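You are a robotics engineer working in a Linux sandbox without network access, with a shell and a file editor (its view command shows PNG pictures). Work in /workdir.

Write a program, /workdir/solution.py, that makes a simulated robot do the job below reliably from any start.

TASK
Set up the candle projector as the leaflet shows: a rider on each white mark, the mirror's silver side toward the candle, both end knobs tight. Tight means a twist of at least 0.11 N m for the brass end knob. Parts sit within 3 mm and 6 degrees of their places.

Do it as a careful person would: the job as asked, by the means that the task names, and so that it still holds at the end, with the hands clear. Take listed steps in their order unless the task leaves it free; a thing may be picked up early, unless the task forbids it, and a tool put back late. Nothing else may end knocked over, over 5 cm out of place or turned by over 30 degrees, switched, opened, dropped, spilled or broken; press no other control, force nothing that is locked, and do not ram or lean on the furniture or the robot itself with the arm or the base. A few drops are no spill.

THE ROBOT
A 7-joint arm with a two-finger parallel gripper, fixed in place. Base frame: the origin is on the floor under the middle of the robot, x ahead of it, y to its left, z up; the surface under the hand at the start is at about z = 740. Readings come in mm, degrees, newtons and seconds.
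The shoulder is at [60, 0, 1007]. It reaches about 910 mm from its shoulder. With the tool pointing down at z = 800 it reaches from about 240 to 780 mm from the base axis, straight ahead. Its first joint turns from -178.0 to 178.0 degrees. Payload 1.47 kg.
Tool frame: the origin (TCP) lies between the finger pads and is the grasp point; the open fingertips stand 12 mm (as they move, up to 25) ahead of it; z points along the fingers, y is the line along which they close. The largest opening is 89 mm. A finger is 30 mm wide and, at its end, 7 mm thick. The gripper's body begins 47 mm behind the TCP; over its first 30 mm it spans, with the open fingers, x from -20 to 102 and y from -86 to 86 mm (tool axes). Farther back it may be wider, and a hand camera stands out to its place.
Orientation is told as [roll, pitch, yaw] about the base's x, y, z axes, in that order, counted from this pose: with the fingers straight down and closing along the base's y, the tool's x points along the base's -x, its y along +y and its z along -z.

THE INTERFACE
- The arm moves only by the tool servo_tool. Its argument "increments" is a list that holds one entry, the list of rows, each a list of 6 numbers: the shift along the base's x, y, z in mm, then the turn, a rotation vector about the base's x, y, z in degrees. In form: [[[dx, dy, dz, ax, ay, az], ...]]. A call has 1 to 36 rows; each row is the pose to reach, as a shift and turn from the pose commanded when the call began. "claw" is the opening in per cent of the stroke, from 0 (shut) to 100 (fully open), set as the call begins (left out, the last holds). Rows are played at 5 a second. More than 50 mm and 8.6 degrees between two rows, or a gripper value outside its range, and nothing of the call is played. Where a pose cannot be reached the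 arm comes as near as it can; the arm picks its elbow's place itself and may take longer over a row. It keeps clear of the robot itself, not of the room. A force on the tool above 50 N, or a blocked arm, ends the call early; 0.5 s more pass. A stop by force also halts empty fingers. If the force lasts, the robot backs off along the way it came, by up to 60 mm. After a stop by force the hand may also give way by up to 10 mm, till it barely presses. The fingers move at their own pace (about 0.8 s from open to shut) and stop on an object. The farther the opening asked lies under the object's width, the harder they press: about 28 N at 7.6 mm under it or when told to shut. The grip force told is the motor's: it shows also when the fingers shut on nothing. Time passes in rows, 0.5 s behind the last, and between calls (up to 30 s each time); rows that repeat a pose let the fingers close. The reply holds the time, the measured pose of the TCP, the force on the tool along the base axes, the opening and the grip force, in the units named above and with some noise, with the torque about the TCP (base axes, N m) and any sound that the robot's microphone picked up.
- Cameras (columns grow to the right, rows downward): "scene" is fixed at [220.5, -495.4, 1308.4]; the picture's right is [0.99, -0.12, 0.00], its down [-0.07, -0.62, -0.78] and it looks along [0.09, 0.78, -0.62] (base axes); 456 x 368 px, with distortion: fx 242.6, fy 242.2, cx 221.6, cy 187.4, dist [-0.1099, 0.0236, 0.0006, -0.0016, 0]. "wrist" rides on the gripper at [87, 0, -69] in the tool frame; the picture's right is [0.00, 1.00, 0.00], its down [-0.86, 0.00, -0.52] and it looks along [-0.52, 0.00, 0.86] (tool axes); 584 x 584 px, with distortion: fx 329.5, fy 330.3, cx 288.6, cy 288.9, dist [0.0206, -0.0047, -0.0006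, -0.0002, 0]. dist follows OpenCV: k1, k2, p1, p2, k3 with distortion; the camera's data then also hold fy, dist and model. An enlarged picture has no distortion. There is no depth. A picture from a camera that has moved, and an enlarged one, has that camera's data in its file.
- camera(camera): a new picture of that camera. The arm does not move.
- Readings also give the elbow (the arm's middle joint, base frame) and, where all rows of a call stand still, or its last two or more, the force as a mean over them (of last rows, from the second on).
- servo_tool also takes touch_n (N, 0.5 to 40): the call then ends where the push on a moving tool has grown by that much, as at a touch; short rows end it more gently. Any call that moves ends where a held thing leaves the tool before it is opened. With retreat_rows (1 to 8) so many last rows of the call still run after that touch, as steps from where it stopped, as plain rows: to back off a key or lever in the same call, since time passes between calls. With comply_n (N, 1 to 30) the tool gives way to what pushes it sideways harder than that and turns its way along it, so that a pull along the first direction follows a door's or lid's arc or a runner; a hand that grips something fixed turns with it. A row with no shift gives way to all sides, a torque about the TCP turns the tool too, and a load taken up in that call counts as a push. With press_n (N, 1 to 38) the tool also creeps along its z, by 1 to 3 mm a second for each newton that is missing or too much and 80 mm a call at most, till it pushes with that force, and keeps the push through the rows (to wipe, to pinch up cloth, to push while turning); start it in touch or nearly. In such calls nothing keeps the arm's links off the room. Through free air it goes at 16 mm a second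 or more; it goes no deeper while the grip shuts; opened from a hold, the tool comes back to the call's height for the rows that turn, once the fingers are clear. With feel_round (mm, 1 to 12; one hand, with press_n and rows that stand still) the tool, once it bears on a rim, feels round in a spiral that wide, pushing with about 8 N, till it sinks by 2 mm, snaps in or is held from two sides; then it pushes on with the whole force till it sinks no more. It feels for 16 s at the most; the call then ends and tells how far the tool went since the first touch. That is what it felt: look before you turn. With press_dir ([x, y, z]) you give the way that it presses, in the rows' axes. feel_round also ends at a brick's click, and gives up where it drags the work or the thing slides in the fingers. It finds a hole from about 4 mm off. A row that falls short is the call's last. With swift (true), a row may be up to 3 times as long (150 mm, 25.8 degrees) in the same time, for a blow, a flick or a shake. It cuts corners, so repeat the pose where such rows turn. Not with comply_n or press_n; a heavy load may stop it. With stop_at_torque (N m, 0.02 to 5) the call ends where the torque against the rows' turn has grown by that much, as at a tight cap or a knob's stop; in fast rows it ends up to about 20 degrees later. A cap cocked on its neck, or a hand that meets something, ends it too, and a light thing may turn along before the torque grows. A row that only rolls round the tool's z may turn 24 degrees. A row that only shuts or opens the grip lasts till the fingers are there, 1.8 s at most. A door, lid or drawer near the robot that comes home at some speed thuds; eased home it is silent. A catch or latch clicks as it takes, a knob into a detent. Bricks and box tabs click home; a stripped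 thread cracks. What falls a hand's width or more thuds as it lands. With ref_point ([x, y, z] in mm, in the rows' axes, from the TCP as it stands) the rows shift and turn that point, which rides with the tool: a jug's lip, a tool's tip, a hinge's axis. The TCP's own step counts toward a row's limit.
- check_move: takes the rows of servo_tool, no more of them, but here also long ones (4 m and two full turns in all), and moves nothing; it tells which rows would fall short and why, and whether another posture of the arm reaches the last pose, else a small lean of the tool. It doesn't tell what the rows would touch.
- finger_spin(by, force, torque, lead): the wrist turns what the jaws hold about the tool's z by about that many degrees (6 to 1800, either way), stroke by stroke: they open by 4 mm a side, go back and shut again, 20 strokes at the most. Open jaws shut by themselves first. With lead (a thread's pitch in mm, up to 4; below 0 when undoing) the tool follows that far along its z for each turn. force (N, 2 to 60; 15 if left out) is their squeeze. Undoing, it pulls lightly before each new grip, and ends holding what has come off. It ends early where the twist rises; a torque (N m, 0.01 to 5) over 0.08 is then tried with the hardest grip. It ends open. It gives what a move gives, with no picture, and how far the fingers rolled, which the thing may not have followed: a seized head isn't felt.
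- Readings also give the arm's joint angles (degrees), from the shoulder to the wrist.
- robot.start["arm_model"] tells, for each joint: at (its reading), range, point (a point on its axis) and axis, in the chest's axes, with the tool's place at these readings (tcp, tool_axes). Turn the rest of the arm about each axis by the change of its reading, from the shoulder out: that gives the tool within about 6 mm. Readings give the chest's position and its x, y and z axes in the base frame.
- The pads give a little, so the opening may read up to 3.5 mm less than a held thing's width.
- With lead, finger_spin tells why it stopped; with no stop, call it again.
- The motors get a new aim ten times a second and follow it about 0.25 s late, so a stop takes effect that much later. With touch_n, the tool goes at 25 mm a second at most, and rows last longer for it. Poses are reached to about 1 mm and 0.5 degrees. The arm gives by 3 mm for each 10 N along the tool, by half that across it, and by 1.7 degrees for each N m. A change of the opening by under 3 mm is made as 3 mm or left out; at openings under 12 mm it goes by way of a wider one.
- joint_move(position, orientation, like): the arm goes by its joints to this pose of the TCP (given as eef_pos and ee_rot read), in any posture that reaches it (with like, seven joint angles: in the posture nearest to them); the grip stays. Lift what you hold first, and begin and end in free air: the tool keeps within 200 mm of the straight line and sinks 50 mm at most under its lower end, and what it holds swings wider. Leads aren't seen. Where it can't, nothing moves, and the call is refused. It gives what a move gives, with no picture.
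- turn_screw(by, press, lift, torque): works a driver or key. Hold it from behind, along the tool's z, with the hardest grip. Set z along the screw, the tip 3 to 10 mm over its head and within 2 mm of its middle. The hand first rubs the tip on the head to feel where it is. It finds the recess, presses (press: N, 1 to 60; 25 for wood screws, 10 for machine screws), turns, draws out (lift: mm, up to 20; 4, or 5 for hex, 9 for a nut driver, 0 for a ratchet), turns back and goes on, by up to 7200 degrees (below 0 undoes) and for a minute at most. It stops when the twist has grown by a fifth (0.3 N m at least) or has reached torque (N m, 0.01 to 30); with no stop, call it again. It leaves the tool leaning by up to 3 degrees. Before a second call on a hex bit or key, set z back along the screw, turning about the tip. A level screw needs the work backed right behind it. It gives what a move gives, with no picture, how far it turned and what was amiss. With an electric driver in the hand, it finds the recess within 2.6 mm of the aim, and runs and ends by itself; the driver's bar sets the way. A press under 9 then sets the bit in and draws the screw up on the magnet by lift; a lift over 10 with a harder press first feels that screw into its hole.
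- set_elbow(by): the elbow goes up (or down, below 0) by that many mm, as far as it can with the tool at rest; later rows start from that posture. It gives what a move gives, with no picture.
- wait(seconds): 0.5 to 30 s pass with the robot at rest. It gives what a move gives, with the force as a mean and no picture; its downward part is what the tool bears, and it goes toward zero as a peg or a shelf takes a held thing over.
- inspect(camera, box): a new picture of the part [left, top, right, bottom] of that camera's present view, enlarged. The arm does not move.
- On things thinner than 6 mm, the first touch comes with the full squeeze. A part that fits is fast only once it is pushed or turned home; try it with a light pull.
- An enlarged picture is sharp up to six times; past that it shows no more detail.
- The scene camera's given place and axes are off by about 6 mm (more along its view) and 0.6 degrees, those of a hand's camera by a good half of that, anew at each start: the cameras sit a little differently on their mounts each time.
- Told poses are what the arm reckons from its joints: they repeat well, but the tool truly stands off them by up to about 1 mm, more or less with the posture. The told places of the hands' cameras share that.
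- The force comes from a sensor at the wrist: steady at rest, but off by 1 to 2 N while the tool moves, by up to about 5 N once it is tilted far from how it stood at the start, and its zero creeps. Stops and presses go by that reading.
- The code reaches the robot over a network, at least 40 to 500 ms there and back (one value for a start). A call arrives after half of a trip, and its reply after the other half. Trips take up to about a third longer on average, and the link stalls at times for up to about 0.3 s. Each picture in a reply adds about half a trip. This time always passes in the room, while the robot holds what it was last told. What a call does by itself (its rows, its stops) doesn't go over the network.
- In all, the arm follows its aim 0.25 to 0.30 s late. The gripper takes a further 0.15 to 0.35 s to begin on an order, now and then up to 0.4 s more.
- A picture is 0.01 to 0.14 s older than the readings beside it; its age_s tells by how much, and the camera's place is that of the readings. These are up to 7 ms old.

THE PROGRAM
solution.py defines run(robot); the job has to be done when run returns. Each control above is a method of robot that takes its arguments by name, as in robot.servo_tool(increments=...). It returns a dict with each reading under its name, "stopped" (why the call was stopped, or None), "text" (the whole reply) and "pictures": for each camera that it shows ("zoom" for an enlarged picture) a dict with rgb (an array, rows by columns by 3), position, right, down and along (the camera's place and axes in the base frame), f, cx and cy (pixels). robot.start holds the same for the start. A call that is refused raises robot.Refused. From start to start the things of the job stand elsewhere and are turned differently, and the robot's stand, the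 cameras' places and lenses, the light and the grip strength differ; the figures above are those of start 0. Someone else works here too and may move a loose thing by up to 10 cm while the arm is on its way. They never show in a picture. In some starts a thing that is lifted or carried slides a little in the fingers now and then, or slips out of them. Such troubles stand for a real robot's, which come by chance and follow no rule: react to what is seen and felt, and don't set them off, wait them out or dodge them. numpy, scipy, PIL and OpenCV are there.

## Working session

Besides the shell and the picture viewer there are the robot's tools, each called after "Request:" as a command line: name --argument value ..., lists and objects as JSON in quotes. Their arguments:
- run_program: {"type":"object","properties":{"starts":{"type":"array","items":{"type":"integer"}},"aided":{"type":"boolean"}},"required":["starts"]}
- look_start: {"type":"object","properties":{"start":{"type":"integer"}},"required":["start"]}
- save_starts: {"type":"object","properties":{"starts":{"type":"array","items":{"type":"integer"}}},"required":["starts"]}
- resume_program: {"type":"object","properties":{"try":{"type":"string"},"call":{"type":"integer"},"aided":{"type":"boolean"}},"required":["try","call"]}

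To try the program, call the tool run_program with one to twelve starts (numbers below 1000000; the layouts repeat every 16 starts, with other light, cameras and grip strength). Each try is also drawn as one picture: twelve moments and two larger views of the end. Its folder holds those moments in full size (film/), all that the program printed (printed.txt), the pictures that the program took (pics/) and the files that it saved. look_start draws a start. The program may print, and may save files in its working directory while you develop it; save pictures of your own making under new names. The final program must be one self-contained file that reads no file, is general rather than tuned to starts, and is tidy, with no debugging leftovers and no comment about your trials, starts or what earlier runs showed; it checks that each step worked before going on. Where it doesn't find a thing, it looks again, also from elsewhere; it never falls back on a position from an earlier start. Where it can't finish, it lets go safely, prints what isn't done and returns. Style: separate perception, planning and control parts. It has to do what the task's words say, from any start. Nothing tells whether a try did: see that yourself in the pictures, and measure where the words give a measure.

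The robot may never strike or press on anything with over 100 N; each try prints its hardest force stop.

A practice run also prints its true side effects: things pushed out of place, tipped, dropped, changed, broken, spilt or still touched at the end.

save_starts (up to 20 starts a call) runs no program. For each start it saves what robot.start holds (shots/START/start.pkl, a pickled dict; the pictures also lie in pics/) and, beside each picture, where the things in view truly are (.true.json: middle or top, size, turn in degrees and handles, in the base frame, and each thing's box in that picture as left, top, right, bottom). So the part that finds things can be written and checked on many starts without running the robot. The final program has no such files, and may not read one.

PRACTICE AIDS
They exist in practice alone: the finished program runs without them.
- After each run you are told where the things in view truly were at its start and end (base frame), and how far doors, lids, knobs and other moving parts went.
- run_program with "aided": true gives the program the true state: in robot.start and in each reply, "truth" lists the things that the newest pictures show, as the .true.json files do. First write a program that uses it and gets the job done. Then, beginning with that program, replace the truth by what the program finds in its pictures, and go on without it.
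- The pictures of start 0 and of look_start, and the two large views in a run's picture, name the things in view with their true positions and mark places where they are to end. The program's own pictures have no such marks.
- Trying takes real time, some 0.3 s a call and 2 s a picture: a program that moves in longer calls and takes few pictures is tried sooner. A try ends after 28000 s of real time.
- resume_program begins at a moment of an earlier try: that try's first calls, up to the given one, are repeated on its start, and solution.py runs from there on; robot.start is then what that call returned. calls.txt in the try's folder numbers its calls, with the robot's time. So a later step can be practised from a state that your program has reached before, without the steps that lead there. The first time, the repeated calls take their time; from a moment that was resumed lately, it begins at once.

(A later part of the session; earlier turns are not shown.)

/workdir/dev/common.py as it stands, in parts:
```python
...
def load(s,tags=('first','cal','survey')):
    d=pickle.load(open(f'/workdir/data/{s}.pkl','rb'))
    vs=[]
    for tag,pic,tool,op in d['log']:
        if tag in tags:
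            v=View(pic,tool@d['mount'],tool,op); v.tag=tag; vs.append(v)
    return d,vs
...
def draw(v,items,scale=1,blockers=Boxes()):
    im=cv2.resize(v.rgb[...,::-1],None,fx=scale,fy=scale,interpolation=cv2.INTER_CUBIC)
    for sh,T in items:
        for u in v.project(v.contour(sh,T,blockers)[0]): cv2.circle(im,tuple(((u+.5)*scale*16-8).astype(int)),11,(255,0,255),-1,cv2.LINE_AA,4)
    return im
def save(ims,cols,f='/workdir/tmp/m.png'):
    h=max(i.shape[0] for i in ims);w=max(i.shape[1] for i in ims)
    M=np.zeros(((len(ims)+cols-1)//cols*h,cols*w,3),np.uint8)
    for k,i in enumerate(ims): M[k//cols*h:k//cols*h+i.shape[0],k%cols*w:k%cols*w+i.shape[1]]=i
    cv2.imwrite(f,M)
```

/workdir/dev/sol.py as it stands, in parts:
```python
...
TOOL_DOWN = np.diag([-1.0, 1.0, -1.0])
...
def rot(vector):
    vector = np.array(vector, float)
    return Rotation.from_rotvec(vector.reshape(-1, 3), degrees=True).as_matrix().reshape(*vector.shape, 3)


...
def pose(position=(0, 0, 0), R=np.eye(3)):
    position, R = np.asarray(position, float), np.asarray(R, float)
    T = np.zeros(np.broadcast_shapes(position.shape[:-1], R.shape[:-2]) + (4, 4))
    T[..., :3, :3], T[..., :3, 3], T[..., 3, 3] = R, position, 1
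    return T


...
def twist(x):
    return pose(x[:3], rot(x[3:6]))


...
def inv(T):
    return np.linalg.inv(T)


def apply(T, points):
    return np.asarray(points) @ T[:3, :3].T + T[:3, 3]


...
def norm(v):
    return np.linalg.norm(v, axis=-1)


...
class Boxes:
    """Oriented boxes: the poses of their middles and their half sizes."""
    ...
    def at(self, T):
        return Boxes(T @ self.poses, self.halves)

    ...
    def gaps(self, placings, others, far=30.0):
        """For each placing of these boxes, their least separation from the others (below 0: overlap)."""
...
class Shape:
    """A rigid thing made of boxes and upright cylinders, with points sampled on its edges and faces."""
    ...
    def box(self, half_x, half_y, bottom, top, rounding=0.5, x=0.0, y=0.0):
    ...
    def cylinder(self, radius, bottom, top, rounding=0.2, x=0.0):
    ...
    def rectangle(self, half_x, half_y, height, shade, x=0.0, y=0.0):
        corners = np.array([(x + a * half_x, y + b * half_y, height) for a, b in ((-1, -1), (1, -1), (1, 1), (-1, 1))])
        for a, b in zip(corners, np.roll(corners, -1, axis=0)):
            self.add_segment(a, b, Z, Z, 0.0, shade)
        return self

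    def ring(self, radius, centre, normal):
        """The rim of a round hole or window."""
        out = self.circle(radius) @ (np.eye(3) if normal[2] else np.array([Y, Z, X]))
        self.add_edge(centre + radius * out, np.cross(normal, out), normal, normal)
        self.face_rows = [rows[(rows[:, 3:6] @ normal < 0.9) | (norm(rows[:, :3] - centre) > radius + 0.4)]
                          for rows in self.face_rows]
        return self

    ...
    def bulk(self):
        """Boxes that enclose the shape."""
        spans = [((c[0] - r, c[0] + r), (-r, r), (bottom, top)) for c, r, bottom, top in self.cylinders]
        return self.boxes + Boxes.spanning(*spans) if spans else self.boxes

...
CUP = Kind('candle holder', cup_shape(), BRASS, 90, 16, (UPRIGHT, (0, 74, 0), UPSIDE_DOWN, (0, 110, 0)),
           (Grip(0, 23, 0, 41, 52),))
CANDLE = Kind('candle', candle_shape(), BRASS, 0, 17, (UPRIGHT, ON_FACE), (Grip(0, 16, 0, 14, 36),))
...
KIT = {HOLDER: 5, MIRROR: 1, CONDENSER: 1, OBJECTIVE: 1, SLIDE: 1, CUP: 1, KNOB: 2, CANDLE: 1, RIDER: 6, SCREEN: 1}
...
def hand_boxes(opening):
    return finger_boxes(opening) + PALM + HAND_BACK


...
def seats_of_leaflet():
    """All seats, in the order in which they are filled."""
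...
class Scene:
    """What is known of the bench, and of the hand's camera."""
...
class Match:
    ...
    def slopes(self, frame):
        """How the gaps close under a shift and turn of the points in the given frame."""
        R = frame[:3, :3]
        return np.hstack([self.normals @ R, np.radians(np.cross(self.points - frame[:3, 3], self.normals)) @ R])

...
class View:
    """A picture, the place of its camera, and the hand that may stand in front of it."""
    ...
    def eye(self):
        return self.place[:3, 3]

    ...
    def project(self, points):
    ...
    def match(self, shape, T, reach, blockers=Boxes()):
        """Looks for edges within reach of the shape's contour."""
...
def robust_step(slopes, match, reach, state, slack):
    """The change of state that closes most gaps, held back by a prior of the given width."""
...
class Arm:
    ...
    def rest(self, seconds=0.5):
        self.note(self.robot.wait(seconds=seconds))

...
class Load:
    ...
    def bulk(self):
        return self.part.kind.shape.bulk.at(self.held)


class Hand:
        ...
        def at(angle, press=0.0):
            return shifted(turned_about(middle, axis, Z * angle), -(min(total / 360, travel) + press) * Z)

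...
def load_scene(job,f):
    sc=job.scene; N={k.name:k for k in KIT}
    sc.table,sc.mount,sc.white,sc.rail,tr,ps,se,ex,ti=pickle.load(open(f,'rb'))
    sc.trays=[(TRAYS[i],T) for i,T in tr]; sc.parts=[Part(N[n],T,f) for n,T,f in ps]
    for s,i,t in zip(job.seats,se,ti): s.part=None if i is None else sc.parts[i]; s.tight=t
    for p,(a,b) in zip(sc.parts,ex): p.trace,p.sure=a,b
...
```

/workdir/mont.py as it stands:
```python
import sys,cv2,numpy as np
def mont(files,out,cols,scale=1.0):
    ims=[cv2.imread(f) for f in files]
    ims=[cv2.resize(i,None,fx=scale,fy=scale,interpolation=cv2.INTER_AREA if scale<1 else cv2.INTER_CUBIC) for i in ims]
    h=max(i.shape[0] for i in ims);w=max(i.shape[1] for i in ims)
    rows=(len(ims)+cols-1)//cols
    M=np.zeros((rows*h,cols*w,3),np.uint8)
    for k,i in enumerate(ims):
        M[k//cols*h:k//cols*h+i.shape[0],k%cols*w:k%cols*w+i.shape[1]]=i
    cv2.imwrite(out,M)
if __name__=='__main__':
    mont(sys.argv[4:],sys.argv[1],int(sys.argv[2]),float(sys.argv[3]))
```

View /workdir/tmp/m.png

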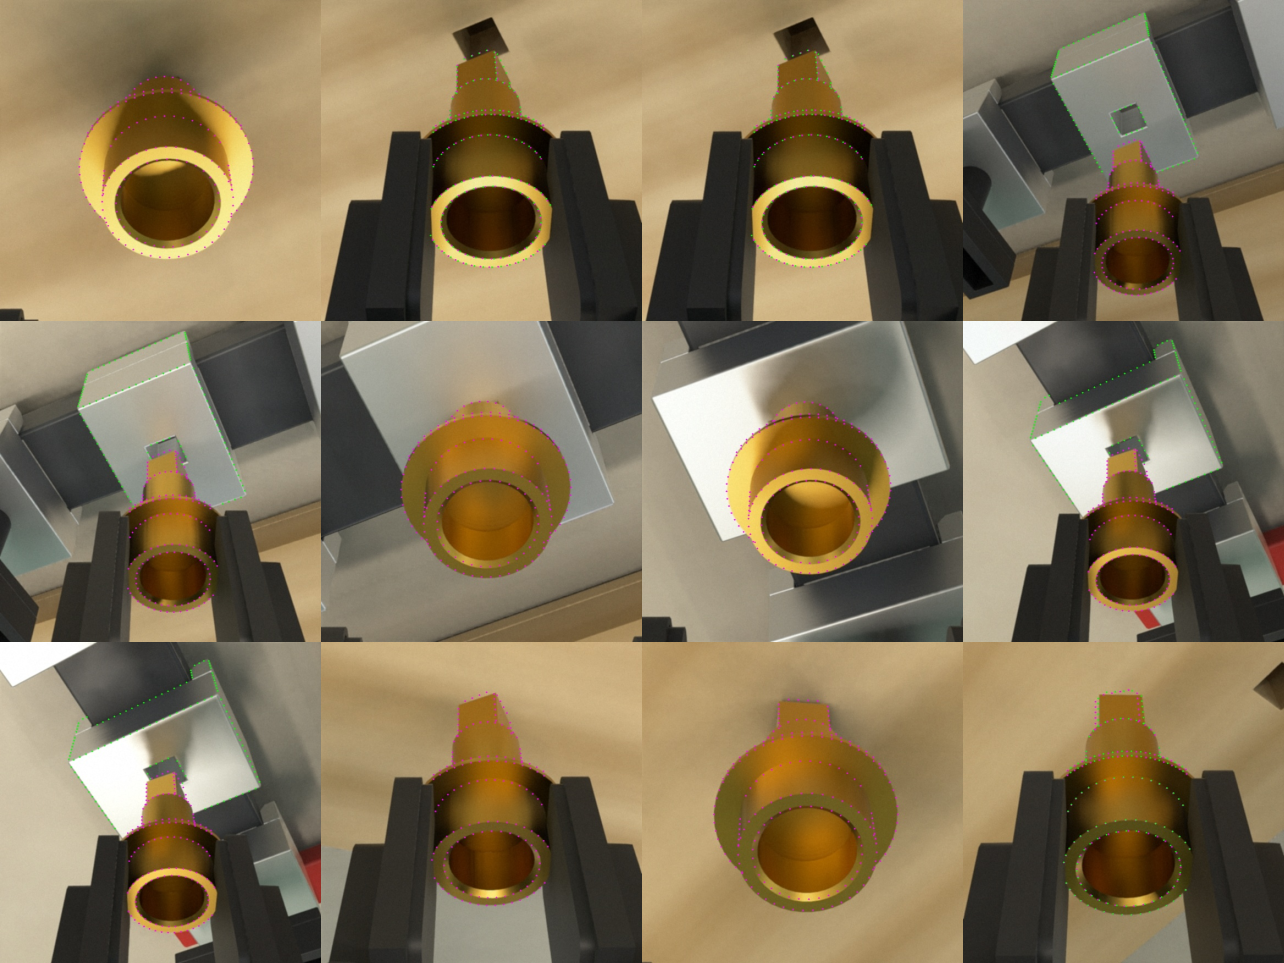

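```bash
cd /workdir; cat dev/dims.py | head -60; cat > dev/rec.py <<'E'
from common import *
import glob,os
N={k.name:k for k in KIT}
def records(run,name=None):
    rec,_=pickle.load(open(f'/workdir/runs/{run}/fits.pkl','rb'))
    out=[]
    for n,nm,T,R,intr,place,tool,hp,hh,white,slack,bp,bh,axes in rec:
        if name and nm!=name: continue
        out.append(dict(n=n,name=nm,T=T,R=R,intr=intr,place=place,tool=tool,hand=Boxes(hp,hh),white=white,slack=slack,blockers=Boxes(bp,bh),axes=axes,run=run))
    return out
def view_of(r):
    fs=sorted(glob.glob(f"/workdir/runs/{r['run']}/pics/*_zoom.png"))
    idx={int(os.path.basename(f).split('_')[0]):f for f in fs}
    f=idx.get(r['n']+1) or idx.get(r['n'])
    v=View({**r['intr'],'rgb':cv2.imread(f)[...,::-1].copy()},r['place'],r['tool'],0,r['white']); v.hand=r['hand']; v.file=f
    return v
E
ls runs/022_start8/pics | grep -E "^(42|43)[0-9]_"; cat runs/022_start8/calls.txt | sed -n 425,432p | cut -c1-100
```

```text
from geo import *
import glob,sys
sys.path.append('..'); from xlib import rot_of
from scipy.optimize import least_squares
np.set_printoptions(suppress=True,precision=2,linewidth=150)
d='../runs/007_start0/'
def ld(f):
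    v=load(f); T=v.told@twist([1.358,-1.515,-4.924,-0.128,0.119,0.148]); v.T=pose(T[:3,3]-[0.745,1.732,-0.368],rot([0.127,-0.062,-0.076])@T[:3,:3]); return v
def rider(hx,hy,top,zb,s,leg):
    sh=Shape(); sh.box(hx,hy,zb,top,.5); sh.rect(s,s,top)
    for g in(-1,1): sh.box(hx,leg/2,0,zb,.5,cy=g*(hy-leg/2),skip=('top','bottom'))
    return sh
def holder(hx,hy,top,zb,sx,sy,r,zs,pg):
    sh=Shape(); sh.box(hx,hy,zb,top,.5); sh.rect(sx,sy,top); sh.cyl(r,zs,zb,top=False); sh.box(pg,pg,0,zs,.3,skip=('top',)); return sh
def plate(hx,hy,top,r,zc):
    sh=Shape(); sh.box(hx,hy,17,top,.8,skip=('bottom',))
    for g in(-1,1):
        for a in np.arange(24)*np.pi/12: sh.E.append(np.r_[g*hx,r*np.cos(a),zc+r*np.sin(a),0,-np.sin(a),np.cos(a),g,0,0,g,0,0,0])
    return sh
def screen(hx,hy,top,zb,tx,ty):
    sh=Shape(); sh.box(hx,hy,zb,top,.8); sh.box(tx,ty,15,zb,.5,skip=('bottom',)); return sh
def cup(r,top,ri,rf,zf0,zf1,rs):
    sh=Shape(); sh.cyl(r,zf1,top,bottom=False); sh.ring(ri,top,1,0); sh.cyl(rf,zf0,zf1); sh.cyl(rs,16,zf0,top=False); return sh
def knob(r,top,zb,ri,rs):
    sh=Shape(); sh.cyl(r,zb,top); sh.ring(ri,top,1,0); sh.cyl(rs,0,zb,top=False); return sh
def candle(r,top,tip):
    sh=Shape(); sh.cyl(r,0,top,bev=1); sh.cyl(.7,top,tip,bottom=False); return sh
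def rail(hx,hy,top,fx,fy,ft,sx,st):
    sh=Shape(); sh.box(hx,hy,ft,top,1)
    for g in(-1,1):
        sh.box(fx,fy,0,ft,1.5,cx=g*(hx-fx))
        for a in np.arange(12)*np.pi/6: sh.E.append(np.r_[g*sx+2*np.cos(a),2*np.sin(a),st,-np.sin(a),np.cos(a),0,0,0,1,0,0,1,0])
    for k in range(6): sh.rect(20.1,17.6,34,cx=(k-2.5)*72)
    return sh
J={'rider':(rider,[481,218,764,-90],[20,28,32,14,5.8,9]),'holder':(holder,[314,-108,740,98],[9,29,53,34,5,25.5,7.5,16,5]),
'holderT':(holder,[397,-47,748,-90],[9,29,53,34,5,25.5,7.5,16,5]),'red':(plate,[483,-47,747,-90],[4,25,68,20,41]),'green':(plate,[483,33,747,-90],[4,25,68,20,41]),
'mirror':(plate,[483,-207,747,-90],[4,25,68,20,41]),'screen':(screen,[483,-127,747,-90],[3,35,76,20,4,25]),
'cup':(cup,[394,263,748,-90],[11,52,9,16,37,39,7.5]),'knob':(knob,[394,373,764,0],[13,18,4,3.5,8]),'candle':(candle,[367,105,740,0],[8,36,42]),
'stud':(rail,[608,134,740,-90],[245,19,34,15,55,12,228,45])}
ims=[]
for n in sys.argv[1:]:
    fn,p,q=J[n]; V=[ld(f) for f in sorted(glob.glob(d+n+('?' if n!='stud' else '??')+'.pkl'))]
    if n in('rider','cup','knob'): V+=[ld(f'../runs/005_start0/{n}{k}.pkl') for k in (1,2)]
    x=np.r_[p[0],p[1],p[3],q].astype(float); x0=x.copy(); TT=lambda x:pose([x[0],x[1],p[2]],rot([0,0,x[2]]))
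    for L in(14,10,7,5,4,3):
        obs=[]; T=TT(x); sh=fn(*x[3:])
        for v in V:
            eye=xf(inv(T),v.T[:3,3]); P,Tn,vis,sil=sh.points(eye); vis&=~sh.hides(eye,P)
            if n=='holderT': vis&=P[:,2]>15
            uv,nn,ok,w=measure(v,xf(T,P),Tn@T[:3,:3].T,L); obs.append((uv,nn,ok&vis,w*np.where(sil,1,.5)))
        def res(x):
            T=TT(x); sh=fn(*x[3:]); r=[(x-x0)*.02]
            for v,(uv,nn,ok,w) in zip(V,obs):
                P=xf(T,sh.points(xf(inv(T),v.T[:3,3]))[0]); r.append((((v.project(P)-uv)*nn).sum(1)*w*280/v.f[0])[ok])
            return np.concatenate(r)
        s=least_squares(res,x,loss='cauchy',f_scale=0.3,max_nfev=8); x=s.x
    print(n,x[:3],dict(zip(fn.__code__.co_varnames,x[3:].round(2).tolist())),round(np.median(abs(s.fun))*1.48,2))
    V=V[1:2]+V[-2:]
    ims.append(np.hstack([draw(v,[(fn(*x[3:]),TT(x))])[:584,:584] if v.rgb.shape[:2]==(584,584) else cv2.resize(draw(v,[(fn(*x[3:]),TT(x))]),(584,584)) for v in V]))
cv2.imwrite('../tmp/m.png',cv2.resize(np.vstack(ims[:4]),None,fx=.75,fy=.75,interpolation=cv2.INTER_AREA))
422_zoom.json
422_zoom.png
428_zoom.json
428_zoom.png
434_zoom.json
434_zoom.png
437_zoom.json
437_zoom.png
425 896.2 s servo_tool
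426 898.0 s servo_tool
427 899.2 s wait
428 899.3 s inspect
429 906.5 s servo_tool
430 907.6 s wait
431 907.8 s inspect
432 909.3 s servo_tool
```

```bash
cd /workdir; cat > dev/rec.py <<'E'
from common import *
import glob,os
N={k.name:k for k in KIT}
def records(run,name=None):
    rec,_=pickle.load(open(f'/workdir/runs/{run}/fits.pkl','rb'))
    out=[]
    for n,nm,T,R,intr,place,tool,hp,hh,white,slack,bp,bh,axes in rec:
        if name and nm!=name: continue
        out.append(dict(n=n,name=nm,T=T,R=R,intr=intr,place=place,tool=tool,hand=Boxes(hp,hh),white=white,slack=slack,blockers=Boxes(bp,bh),axes=axes,run=run))
    return out
@cache
def _index(run):
    return [(json.load(open(f)),f[:-4]+'png') for f in sorted(glob.glob(f"/workdir/runs/{run}/pics/*_zoom.json"))]
def view_of(r):
    f=f"/workdir/runs/{r['run']}/r{r['n']:04d}.jpg"
    if not os.path.exists(f):
        c=[g for j,g in _index(r['run']) if abs(j['cx']-r['intr']['cx'])<.06 and abs(j['cy']-r['intr']['cy'])<.06 and abs(j['f']-r['intr']['f'])<.06 and norm(np.array(j['position'])-r['place'][:3,3])<12]
        if not c: return None
        f=min(c,key=lambda g:abs(int(os.path.basename(g).split('_')[0])-r['n']))
    v=View({**r['intr'],'rgb':cv2.imread(f)[...,::-1].copy()},r['place'],r['tool'],0,r['white']); v.hand=r['hand']; v.file=f
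    return v
E
cat > dev/t7.py <<'E'
from rec import *
ims=[]
for run in ['022_start8','022_start3','022_start5','022_start7']:
    rs=records(run,'candle holder'); print(run,[(r['n'],view_of(r) is not None) for r in rs][:12])
    for r in rs[2:5]:
        v=view_of(r)
        if v and len(ims)<6:
            im=draw(v,[(CUP.shape,r['R'])],1.5); u=(v.project(apply(r['R'],[0,0,28]))*1.5).astype(int)
            ims.append(cv2.getRectSubPix(im,(420,640),(float(u[0]),float(u[1]+40))))
save(ims,3)
E
cd dev; export OMP_NUM_THREADS=1 OPENBLAS_NUM_THREADS=1; python3 t7.py
```

```text
022_start8 [(422, True), (428, True), (428, True), (431, True), (434, True), (440, True), (444, True), (450, True), (450, True), (453, True), (456, True), (462, True)]
022_start3 [(409, True), (415, True), (415, True), (418, True), (421, True), (429, True), (555, True), (558, True)]
022_start5 [(423, True), (429, True), (429, True), (432, True), (435, True), (441, True), (587, True), (590, True)]
022_start7 [(408, True), (414, True), (414, True), (417, True), (420, True), (426, True), (561, True), (564, True)]
```

View /workdir/tmp/m.png

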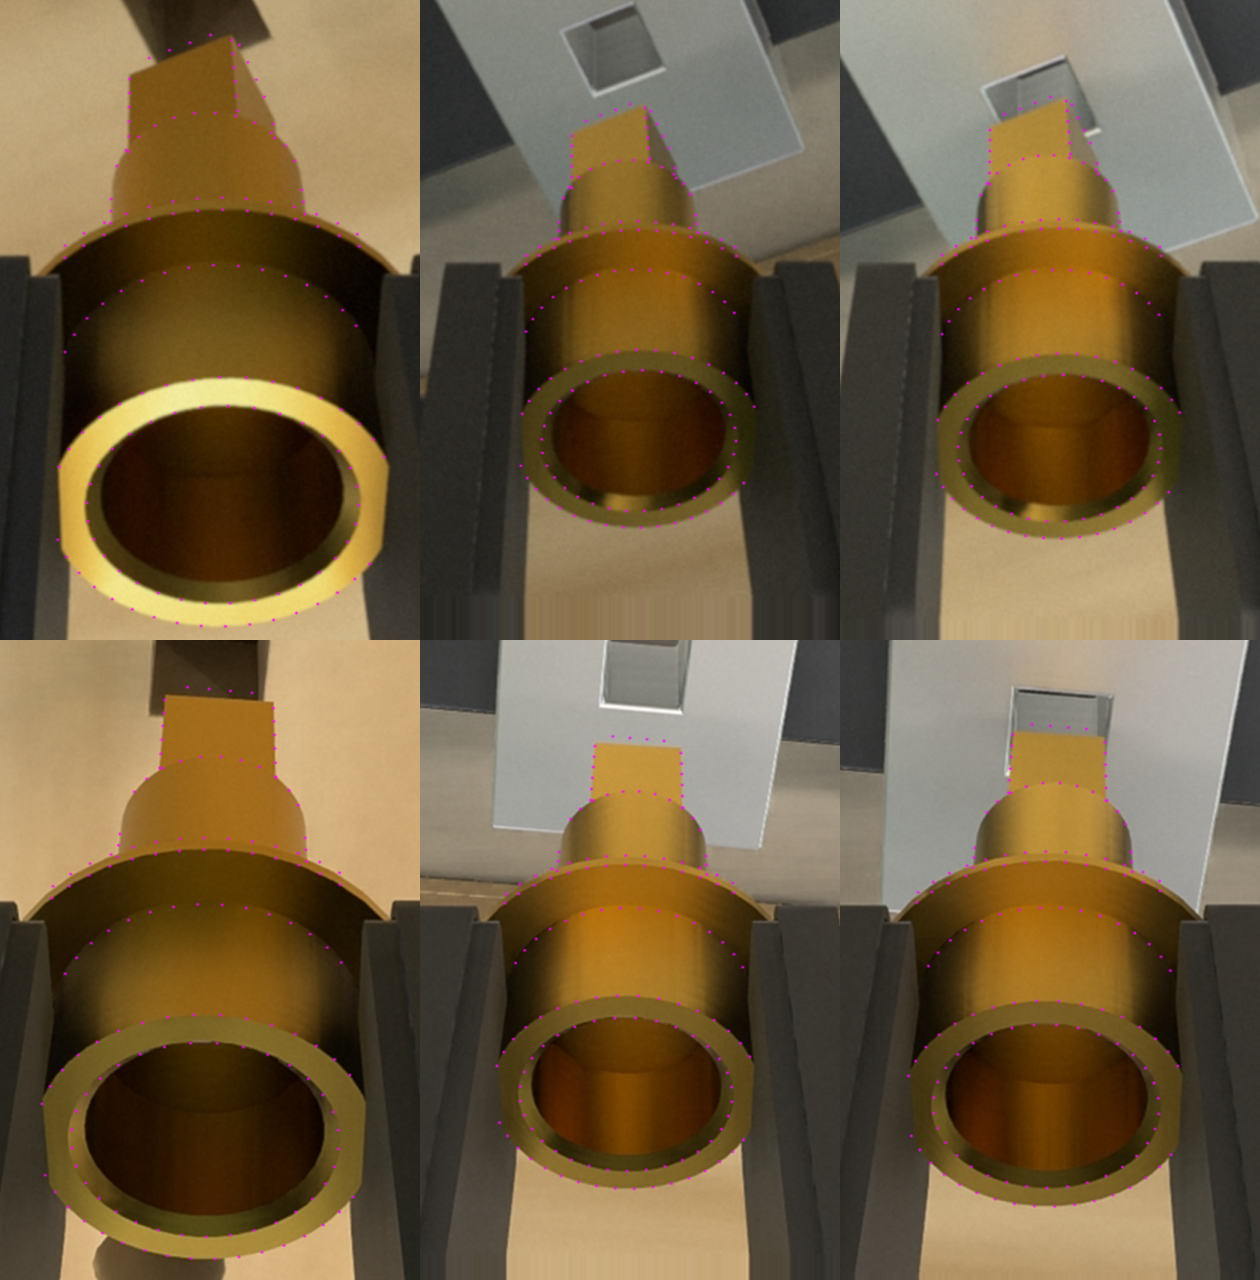

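```bash
cd /workdir; cat > dev/dims2.py <<'E'
from rec import *
import sol
fit0=sol._fit
def cup(r,top,ri,rf,z0,z1,rs,zs,pg,zp):
    return Shape(1.5).cylinder(r,z1,top).cylinder(rf,z0,z1).cylinder(rs,zs,z0).box(pg,pg,zp,zs,0.1).ring(ri,top*Z,Z)
def holder(hx,hy,zb,top,rs,zs,pg,zp,sx,sy):
    return Shape().box(hx,hy,zb,top).cylinder(rs,zs,zb).box(pg,pg,zp,zs,0.1).rectangle(sx,sy,top,-1)
def candle(r,top,tip,zb,rd):
    return Shape(1.5).cylinder(r,zb,top,rd).cylinder(0.7,top,tip,0.0)
def knob(r,zb,top,rs,ri):
    return Shape(1.5).cylinder(r,zb,top).cylinder(rs,0,zb).ring(ri,top*Z,Z)
def rider(hx,hy,zb,top,s,zl):
    return Shape().box(hx,hy,zb,top).rectangle(s,s,top,-1).box(hx,3.75,zl,zb,y=hy-3.75).box(hx,3.75,zl,zb,y=3.75-hy)
J={'candle holder':(cup,[11.4,52,9,16,39,40.5,7.9,16,5,1.5],[1]),'slotted holder':(holder,[9,29,36,53,8,16,5,1,4.4,25.5],[3]),
'candle':(candle,[7.9,36,42,0,1],[]),'end knob':(knob,[12.85,5,18,7,3.4],[]),'rider':(rider,[20,28,12,32,5.7,0],[3])}
name=sys.argv[1]; fn,p,fixed=J[name]; p=np.array(p,float)
rs=[]
for run in ['021_start0','021_start2']+[f'022_start{s}' for s in (1,3,4,5,6,7,8,9)]:
    L=[r for r in records(run,name)]
    L=[r for k,r in enumerate(L) if k+1==len(L) or L[k+1]['n']!=r['n']]
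    held=[r for r in L if r['slack'][1]==0.5]; rest=[r for r in L if r['slack'][1]!=0.5]
    rs+=held[:3][::1 if name[0]=='c' else 2]+rest[:1]
rs=[r for r in rs if r.setdefault('v',view_of(r))]
def score(p,keep=False):
    sh=fn(*p); t=0
    for r in rs:
        sl=np.array(r['slack'],float); sl[5]=8 if name=='candle holder' and sl[1]==.5 else sl[5]
        T=r['R']; fr=pose(apply(T,sh.middle),r['axes']); st=np.zeros(6)
        for span in ((2,1.5,1,.8) if keep else (.8,)):
            m=r['v'].match(sh,fr@twist(st)@inv(fr)@T,span,r['blockers']); d=robust_step(m.slopes(fr),m,span,st,sl); st=st+d
        if keep: r['R']=fr@twist(st)@inv(fr)@T
        t+=np.mean(m.strengths*np.exp(-((m.gaps-m.slopes(fr)@d)/.25)**2))
    return t/len(rs)
print(len(rs),score(p,True),score(p))
for step in (.5,.3,.2,.1):
    for k in range(len(p)):
        if k in fixed: continue
        e=np.eye(len(p))[k]*step; best=score(p)
        for sg in (1,-1):
            while (s:=score(p+sg*e))>best+1e-4: p=p+sg*e; best=s
    score(p,True); print(name,dict(zip(fn.__code__.co_varnames,p.round(2).tolist())),round(score(p),3),flush=True)
E
cd dev; export OMP_NUM_THREADS=1 OPENBLAS_NUM_THREADS=1; (timeout 560 python3 dims2.py 'candle holder' > ../tmp/a.txt 2>&1; timeout 200 python3 dims2.py candle >> ../tmp/a.txt 2>&1) & (timeout 300 python3 dims2.py 'slotted holder' > ../tmp/b.txt 2>&1;  timeout 200 python3 dims2.py rider >> ../tmp/b.txt 2>&1; timeout 200 python3 dims2.py 'end knob' >> ../tmp/b.txt 2>&1); wait; cat ../tmp/a.txt ../tmp/b.txt
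```

```text
40 0.7670671084428022 0.7713410294721245
candle holder {'r': 11.4, 'top': 52.0, 'ri': 9.0, 'rf': 16.0, 'z0': 39.5, 'z1': 40.5, 'rs': 7.9, 'zs': 16.0, 'pg': 5.0, 'zp': 2.0} 0.782
candle holder {'r': 11.4, 'top': 52.0, 'ri': 9.0, 'rf': 16.0, 'z0': 39.2, 'z1': 40.2, 'rs': 7.9, 'zs': 16.0, 'pg': 5.0, 'zp': 1.7} 0.797
candle holder {'r': 11.4, 'top': 52.0, 'ri': 9.2, 'rf': 16.0, 'z0': 39.0, 'z1': 40.2, 'rs': 7.9, 'zs': 15.8, 'pg': 5.0, 'zp': 1.5} 0.824
candle holder {'r': 11.5, 'top': 52.0, 'ri': 9.2, 'rf': 16.0, 'z0': 38.9, 'z1': 40.1, 'rs': 8.0, 'zs': 15.9, 'pg': 5.0, 'zp': 1.5} 0.853
40 0.7146752102341793 0.7362404936459354
candle {'r': 7.9, 'top': 36.0, 'tip': 42.0, 'zb': 0.5, 'rd': 2.5} 0.782
candle {'r': 7.9, 'top': 36.3, 'tip': 42.0, 'zb': 0.5, 'rd': 2.5} 0.793
candle {'r': 7.9, 'top': 36.3, 'tip': 42.0, 'zb': 0.5, 'rd': 2.5} 0.794
candle {'r': 7.9, 'top': 36.2, 'tip': 41.9, 'zb': 0.7, 'rd': 2.5} 0.793
30 0.8334188170793542 0.836847279986385
slotted holder {'hx': 9.0, 'hy': 29.0, 'zb': 36.0, 'top': 53.0, 'rs': 8.0, 'zs': 15.5, 'pg': 5.0, 'zp': 1.0, 'sx': 4.4, 'sy': 25.5} 0.844
slotted holder {'hx': 9.0, 'hy': 29.0, 'zb': 36.0, 'top': 53.0, 'rs': 8.0, 'zs': 15.8, 'pg': 5.0, 'zp': 1.0, 'sx': 4.4, 'sy': 25.5} 0.843
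slotted holder {'hx': 9.0, 'hy': 29.0, 'zb': 36.0, 'top': 53.0, 'rs': 8.0, 'zs': 15.6, 'pg': 5.0, 'zp': 1.0, 'sx': 4.4, 'sy': 25.5} 0.845
slotted holder {'hx': 9.0, 'hy': 29.0, 'zb': 36.0, 'top': 53.0, 'rs': 8.0, 'zs': 15.7, 'pg': 5.0, 'zp': 1.0, 'sx': 4.3, 'sy': 25.6} 0.848
30 0.7657108359419407 0.7691499425054903
rider {'hx': 20.0, 'hy': 28.0, 'zb': 12.0, 'top': 32.0, 's': 5.7, 'zl': 0.0} 0.77
rider {'hx': 20.0, 'hy': 28.0, 'zb': 12.0, 'top': 32.0, 's': 5.7, 'zl': 0.0} 0.771
rider {'hx': 20.2, 'hy': 28.0, 'zb': 12.0, 'top': 32.0, 's': 5.5, 'zl': 0.0} 0.792
rider {'hx': 20.1, 'hy': 28.0, 'zb': 12.0, 'top': 32.0, 's': 5.6, 'zl': -0.1} 0.796
30 0.6822618894612301 0.6841578120634764
end knob {'r': 12.85, 'zb': 5.0, 'top': 18.0, 'rs': 7.0, 'ri': 3.4} 0.686
end knob {'r': 12.85, 'zb': 5.0, 'top': 18.0, 'rs': 7.0, 'ri': 3.7} 0.738
end knob {'r': 12.85, 'zb': 4.8, 'top': 18.0, 'rs': 7.0, 'ri': 3.7} 0.742
end knob {'r': 12.85, 'zb': 4.8, 'top': 18.1, 'rs': 7.0, 'ri': 3.7} 0.743
```

```bash
cd /workdir; cat > dev/t7.py <<'E'
from rec import *
ims=[]
for run in ['022_start9','022_start3','022_start5','022_start6']:
    rs=records(run,'candle')
    for r in rs[0:3]:
        v=view_of(r)
        if v:
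            u=v.project(apply(r['R'],[0,0,20])); sc=7/ (v.focus[0]/norm(v.eye-r['R'][:3,3]))
            im=draw(v,[(CANDLE.shape,r['R'])],sc)
            ims.append(cv2.getRectSubPix(im,(330,380),tuple(map(float,u*sc))))
save(ims,4)
E
cd dev; python3 t7.py
```

```text
(no output)
```

View /workdir/tmp/m.png

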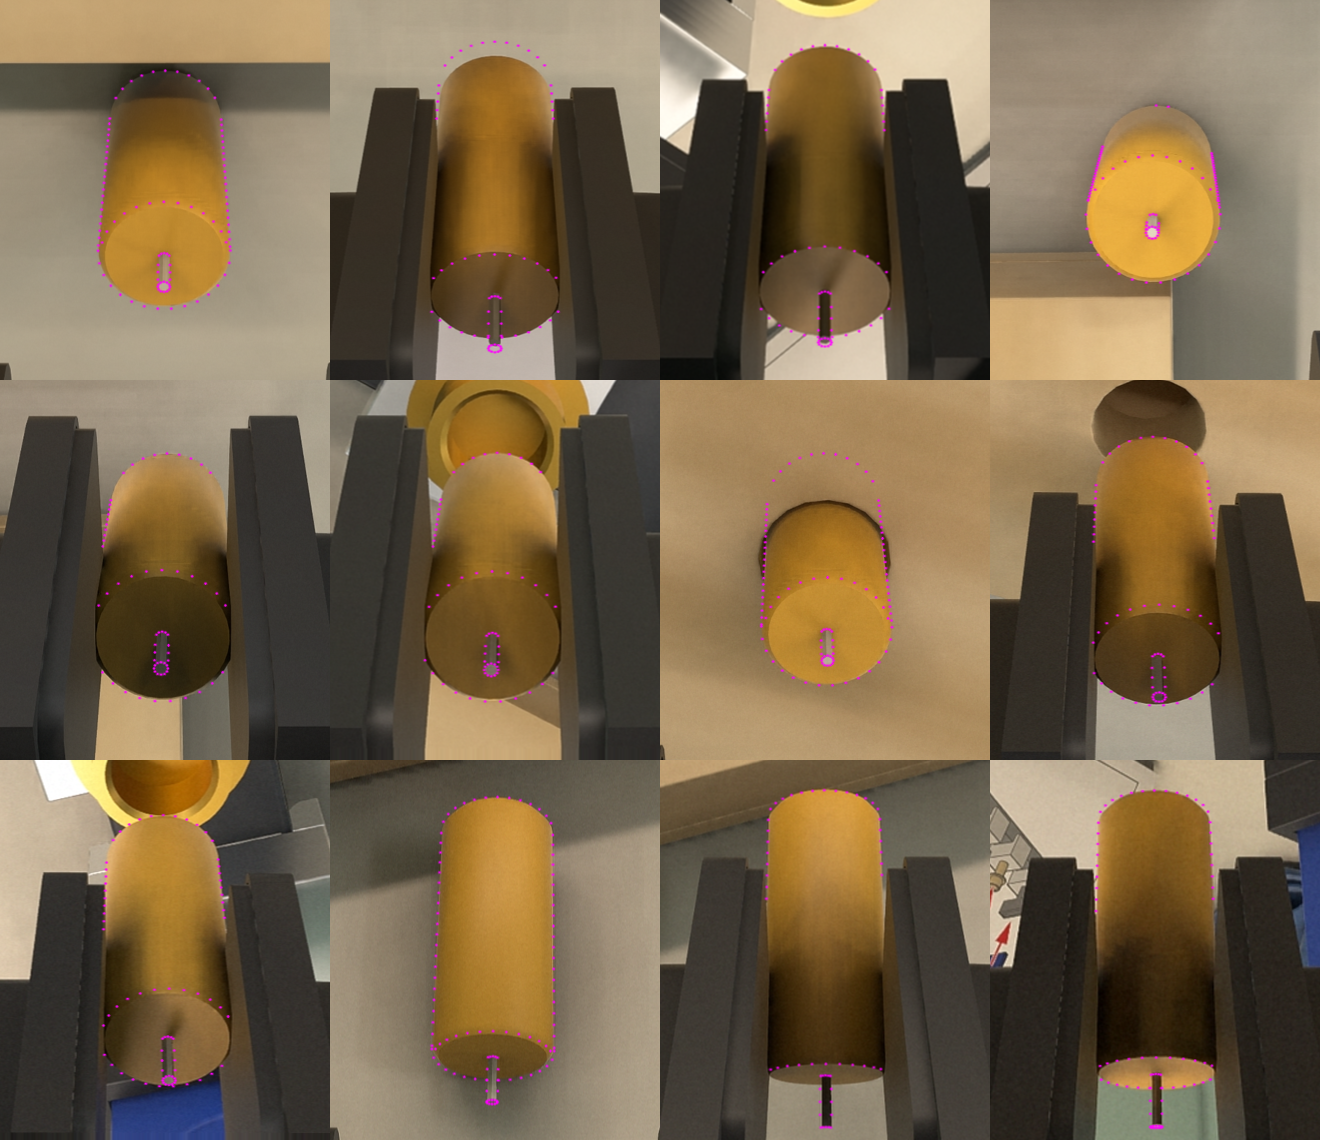

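```bash
cd /workdir/dev; python3 - <<'E'
s=open('dims2.py').read()
s=s.replace("""def candle(r,top,tip,zb,rd):
    return Shape(1.5).cylinder(r,zb,top,rd).cylinder(0.7,top,tip,0.0)""","""def candle(r,top,tip,zb,zt,rt,rb):
    return Shape(1.5).cylinder(r,zb,zt).cylinder(rt,zt,top).cylinder(rb,0,zb).cylinder(0.6,top,tip,0.0)""").replace("[7.9,36,42,0,1],[]","[8,36,42,1.5,34.5,7.2,7],[1]")
s=s.replace("[9,29,36,53,8,16,5,1,4.4,25.5]","[9,29,36,53,8,16,5,1.5,4.3,25.6]")
open('dims2.py','w').write(s)
E
export OMP_NUM_THREADS=1 OPENBLAS_NUM_THREADS=1; timeout 400 python3 dims2.py candle > ../tmp/a.txt & timeout 400 python3 dims2.py 'slotted holder' | tail -1; wait; cat ../tmp/a.txt; cd ..;  grep -B8 -A3 "met something" runs/022_start5/log.txt | cut -c1-150; grep -n "^4\(6[6-9]\|70\) " runs/022_start5/arm.txt | cut -c1-330
```

```text
slotted holder {'hx': 9.0, 'hy': 29.0, 'zb': 36.1, 'top': 53.0, 'rs': 8.0, 'zs': 15.7, 'pg': 5.0, 'zp': 1.0, 'sx': 4.3, 'sy': 25.5} 0.855
40 0.6081714342156728 0.6177386298473845
candle {'r': 8.0, 'top': 36.0, 'tip': 42.0, 'zb': 1.5, 'zt': 35.5, 'rt': 7.2, 'rb': 7.0} 0.675
candle {'r': 8.0, 'top': 36.0, 'tip': 42.0, 'zb': 1.2, 'zt': 35.5, 'rt': 7.2, 'rb': 7.0} 0.683
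candle {'r': 7.8, 'top': 36.0, 'tip': 41.8, 'zb': 1.2, 'zt': 35.5, 'rt': 7.2, 'rb': 6.8} 0.7
candle {'r': 7.9, 'top': 36.0, 'tip': 41.8, 'zb': 1.4, 'zt': 35.5, 'rt': 7.2, 'rb': 6.8} 0.706
[457 958s]    fit slotted holder 0.94 [-0.01 -0.    0.04  0.05 -0.08  0.02] 
[457 958s]    fit rider 0.98 [-0.11 -0.33  0.01 -0.07  0.03  0.03] 
[459 963s] insert the slotted holder on mark 3 (0, 0) 4 0.17 [-0.15 -0.14  0.    0.05  0.27  0.34] [-0.1 -0.6  0.1]
[463 968s]    fit slotted holder 0.96 [ 0.49 -0.07  0.28 -0.24 -0.07 -0.04] 
[463 968s] placed the slotted holder on mark 3 0.96 [0.06 0.49 0.28] [ 0.07 -0.23 -0.04]
[463 968s] == the slotted holder on mark 4
[463 968s] plan [ 578.28 -221.97  766.63] tilt 0.1 w 58 
[467 975s]    fit slotted holder 0.96 [-0.36  0.13  0.11  0.06  0.04  0.13] 
[470 982s] TROUBLE the fingers met something near the slotted holder
[470 982s] == the slotted holder on mark 4
[470 982s] plan [306.83 -91.9  766.72] tilt 10.03 w 58 
[475 988s]    fit slotted holder 0.96 [-0.19 -0.01  0.04  0.06  0.43  0.16] 
--
[510 1048s]    fit slotted holder 0.92 [ 0.02  0.   -0.02  0.   -0.02 -0.02] 
[510 1048s]    fit rider 0.94 [-0.27 -0.04 -0.09 -0.06 -0.02  0.23] 
[512 1053s] insert the slotted holder on mark 5 (0, 0) 4 0.16 [-0.45  0.1   0.   -0.07 -0.18  0.09] [-0.2 -1.1  0.4]
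[516 1057s]    fit slotted holder 0.98 [ 0.22 -0.43  0.03  0.2   0.05 -0.04] 
[516 1057s] placed the slotted holder on mark 5 0.98 [0.43 0.23 0.03] [-0.06  0.2  -0.04]
[516 1057s] == the slotted holder on mark 6
[516 1057s] plan [ 577.92 -221.84  766.74] tilt 0.13 w 58 
[520 1064s]    fit slotted holder 0.94 [ 0.41 -0.19  0.07 -0.34  0.2  -0.11] 
[523 1072s] TROUBLE the fingers met something near the slotted holder
[523 1072s] == the slotted holder on mark 6
[523 1072s] plan [ 578.33 -222.03  766.81] tilt 10.27 w 58 
[528 1079s]    fit slotted holder 0.96 [-0.2   0.3  -0.06  0.22 -0.14  0.12] 
386:466 wait  {'seconds': 0.5} [578.0, -222.2, 841.9] [0.1, 0.0, 51.5] F [-0.3, -0.7, -0.4] T [0.12, -0.06, 0.0] w 69.9 q [-20, 26, -3, 104, 2, 50, 104] 
387:468 servo (4, [-0.3, 0.1, -25.7, 0.1, 0.0, 0.1]) {'touch_n': 4.0} [577.7, -222.0, 815.8] [0.1, 0.0, 51.5] F [-0.3, -0.7, -0.3] T [0.11, -0.07, -0.01] w 70.5 q [-20, 28, -3, 105, 2, 47, 104] 
388:469 servo (10, [0.0, 0.1, -30.0, 0.0, 0.0, -0.0]) {'touch_n': 3.0} [578.0, -222.3, 788.3] [0.0, 0.0, 51.5] F [-1.0, -0.4, 0.4] T [0.09, -0.08, -0.03] w 69.9 q [-22, 31, -1, 106, 1, 43, 104] ["stopped in row 10: the force on the tool changed by as much as was asked; the commanded pose now lies on the row's line, as far along 
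389:470 servo (6, [-0.1, 0.3, 52.6, 0.1, -0.0, 0.2])  [577.6, -221.7, 841.3] [-0.1, -0.1, 52.0] F [-0.3, -0.4, -0.7] T [0.09, -0.06, -0.01] w 69.9 q [-22, 26, -2, 104, 1, 50, 104] 
```

```bash
cd /workdir; grep -n "^52[1-3] \|^469 " runs/022_start5/arm.txt | cut -c1-620; cat > dev/t7.py <<'E'
from rec import *
import sol
class J: pass
job=J(); job.scene=Scene(740,None,np.array([60,0,1007.])); job.seats=seats_of_leaflet(); load_scene(job,'/workdir/runs/022_start5/scene470.pkl')
sc=job.scene
T=pose([578,-222.3,788.3],rot([0,0,51.5])@TOOL_DOWN)
H=hand_boxes(70)
for p in sc.parts:
    if p.pose is not None and norm(p.middle-T[:3,3])<200:
        print(p.kind.name,p.middle,[round(Boxes(H.poses[k:k+1],H.halves[k:k+1]).gaps(T[None],p.kind.shape.bulk.at(p.pose))[0],1) for k in range(len(H.poses))])
E
cd dev; python3 t7.py; cd ..; python3 mont.py tmp/m.png 3 0.75 runs/022_start5/z0467.jpg runs/022_start5/z0528.jpg shots/5/pics/000_scene.png
```

```text
388:469 servo (10, [0.0, 0.1, -30.0, 0.0, 0.0, -0.0]) {'touch_n': 3.0} [578.0, -222.3, 788.3] [0.0, 0.0, 51.5] F [-1.0, -0.4, 0.4] T [0.09, -0.08, -0.03] w 69.9 q [-22, 31, -1, 106, 1, 43, 104] ["stopped in row 10: the force on the tool changed by as much as was asked; the commanded pose now lies on the row's line, as far along as the tool got"]
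429:521 servo (4, [0.6, 0.2, -25.6, -0.3, 0.2, -0.1]) {'touch_n': 4.0} [577.9, -221.9, 815.9] [-0.2, -0.2, -128.3] F [-0.1, -0.8, -0.9] T [0.15, -0.02, -0.01] w 69.9 q [-24, 28, 1, 105, -1, 47, -74] 
430:522 servo (11, [-0.1, -0.1, -30.0, -0.0, 0.0, -0.0]) {'touch_n': 3.0} [578.3, -222.2, 788.5] [-0.2, -0.2, -128.3] F [-0.3, -0.8, -0.6] T [0.12, -0.06, -0.01] w 69.9 q [-24, 31, 1, 105, -1, 44, -74] ["stopped in row 11: the force on the tool changed by as much as was asked; the commanded pose now lies on the row's line, as far along as the tool got"]
431:523 servo (6, [0.2, 0.4, 52.5, -0.2, -0.1, -0.1])  [578.2, -221.4, 840.9] [0.4, -0.4, -128.7] F [-0.3, -0.8, -0.6] T [0.15, -0.05, -0.01] w 69.9 q [-24, 26, 1, 104, -1, 50, -74] 
slotted holder [ 577.92 -221.84  766.74] [np.float64(6.3), np.float64(6.3), np.float64(15.5), np.float64(25.5), np.float64(30.0), np.float64(5.6), np.float64(5.6), np.float64(15.4), np.float64(25.4), np.float64(30.0), np.float64(30.0), np.float64(30.0), np.float64(30.0), np.float64(30.0), np.float64(30.0), np.float64(30.0)]
mirror [ 483.01 -156.92  780.97] [np.float64(30.0), np.float64(30.0), np.float64(30.0), np.float64(30.0), np.float64(30.0), np.float64(30.0), np.float64(30.0), np.float64(30.0), np.float64(19.9), np.float64(10.8), np.float64(30.0), np.float64(30.0), np.float64(30.0), np.float64(30.0), np.float64(30.0), np.float64(30.0)]
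arrow slide [ 483.26 -236.98  780.78] [np.float64(30.0), np.float64(30.0), np.float64(30.0), np.float64(30.0), np.float64(30.0), np.float64(30.0), np.float64(30.0), np.float64(30.0), np.float64(30.0), np.float64(30.0), np.float64(25.8), np.float64(30.0), np.float64(30.0), np.float64(30.0), np.float64(30.0), np.float64(30.0)]
end knob [ 600.74 -107.62  783.25] [np.float64(30.0), np.float64(30.0), np.float64(30.0), np.float64(30.0), np.float64(30.0), np.float64(30.0), np.float64(30.0), np.float64(30.0), np.float64(30.0), np.float64(30.0), np.float64(30.0), np.float64(30.0), np.float64(30.0), np.float64(30.0), np.float64(30.0), np.float64(30.0)]
rider [602.47 -58.26 777.51] [np.float64(30.0), np.float64(30.0), np.float64(30.0), np.float64(30.0), np.float64(30.0), np.float64(30.0), np.float64(30.0), np.float64(30.0), np.float64(30.0), np.float64(30.0), np.float64(30.0), np.float64(30.0), np.float64(30.0), np.float64(30.0), np.float64(30.0), np.float64(30.0)]
white screen [486.96 -77.08 784.98] [np.float64(30.0), np.float64(30.0), np.float64(30.0), np.float64(30.0), np.float64(30.0), np.float64(30.0), np.float64(30.0), np.float64(30.0), np.float64(30.0), np.float64(30.0), np.float64(30.0), np.float64(30.0), np.float64(30.0), np.float64(30.0), np.float64(30.0), np.float64(30.0)]
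```

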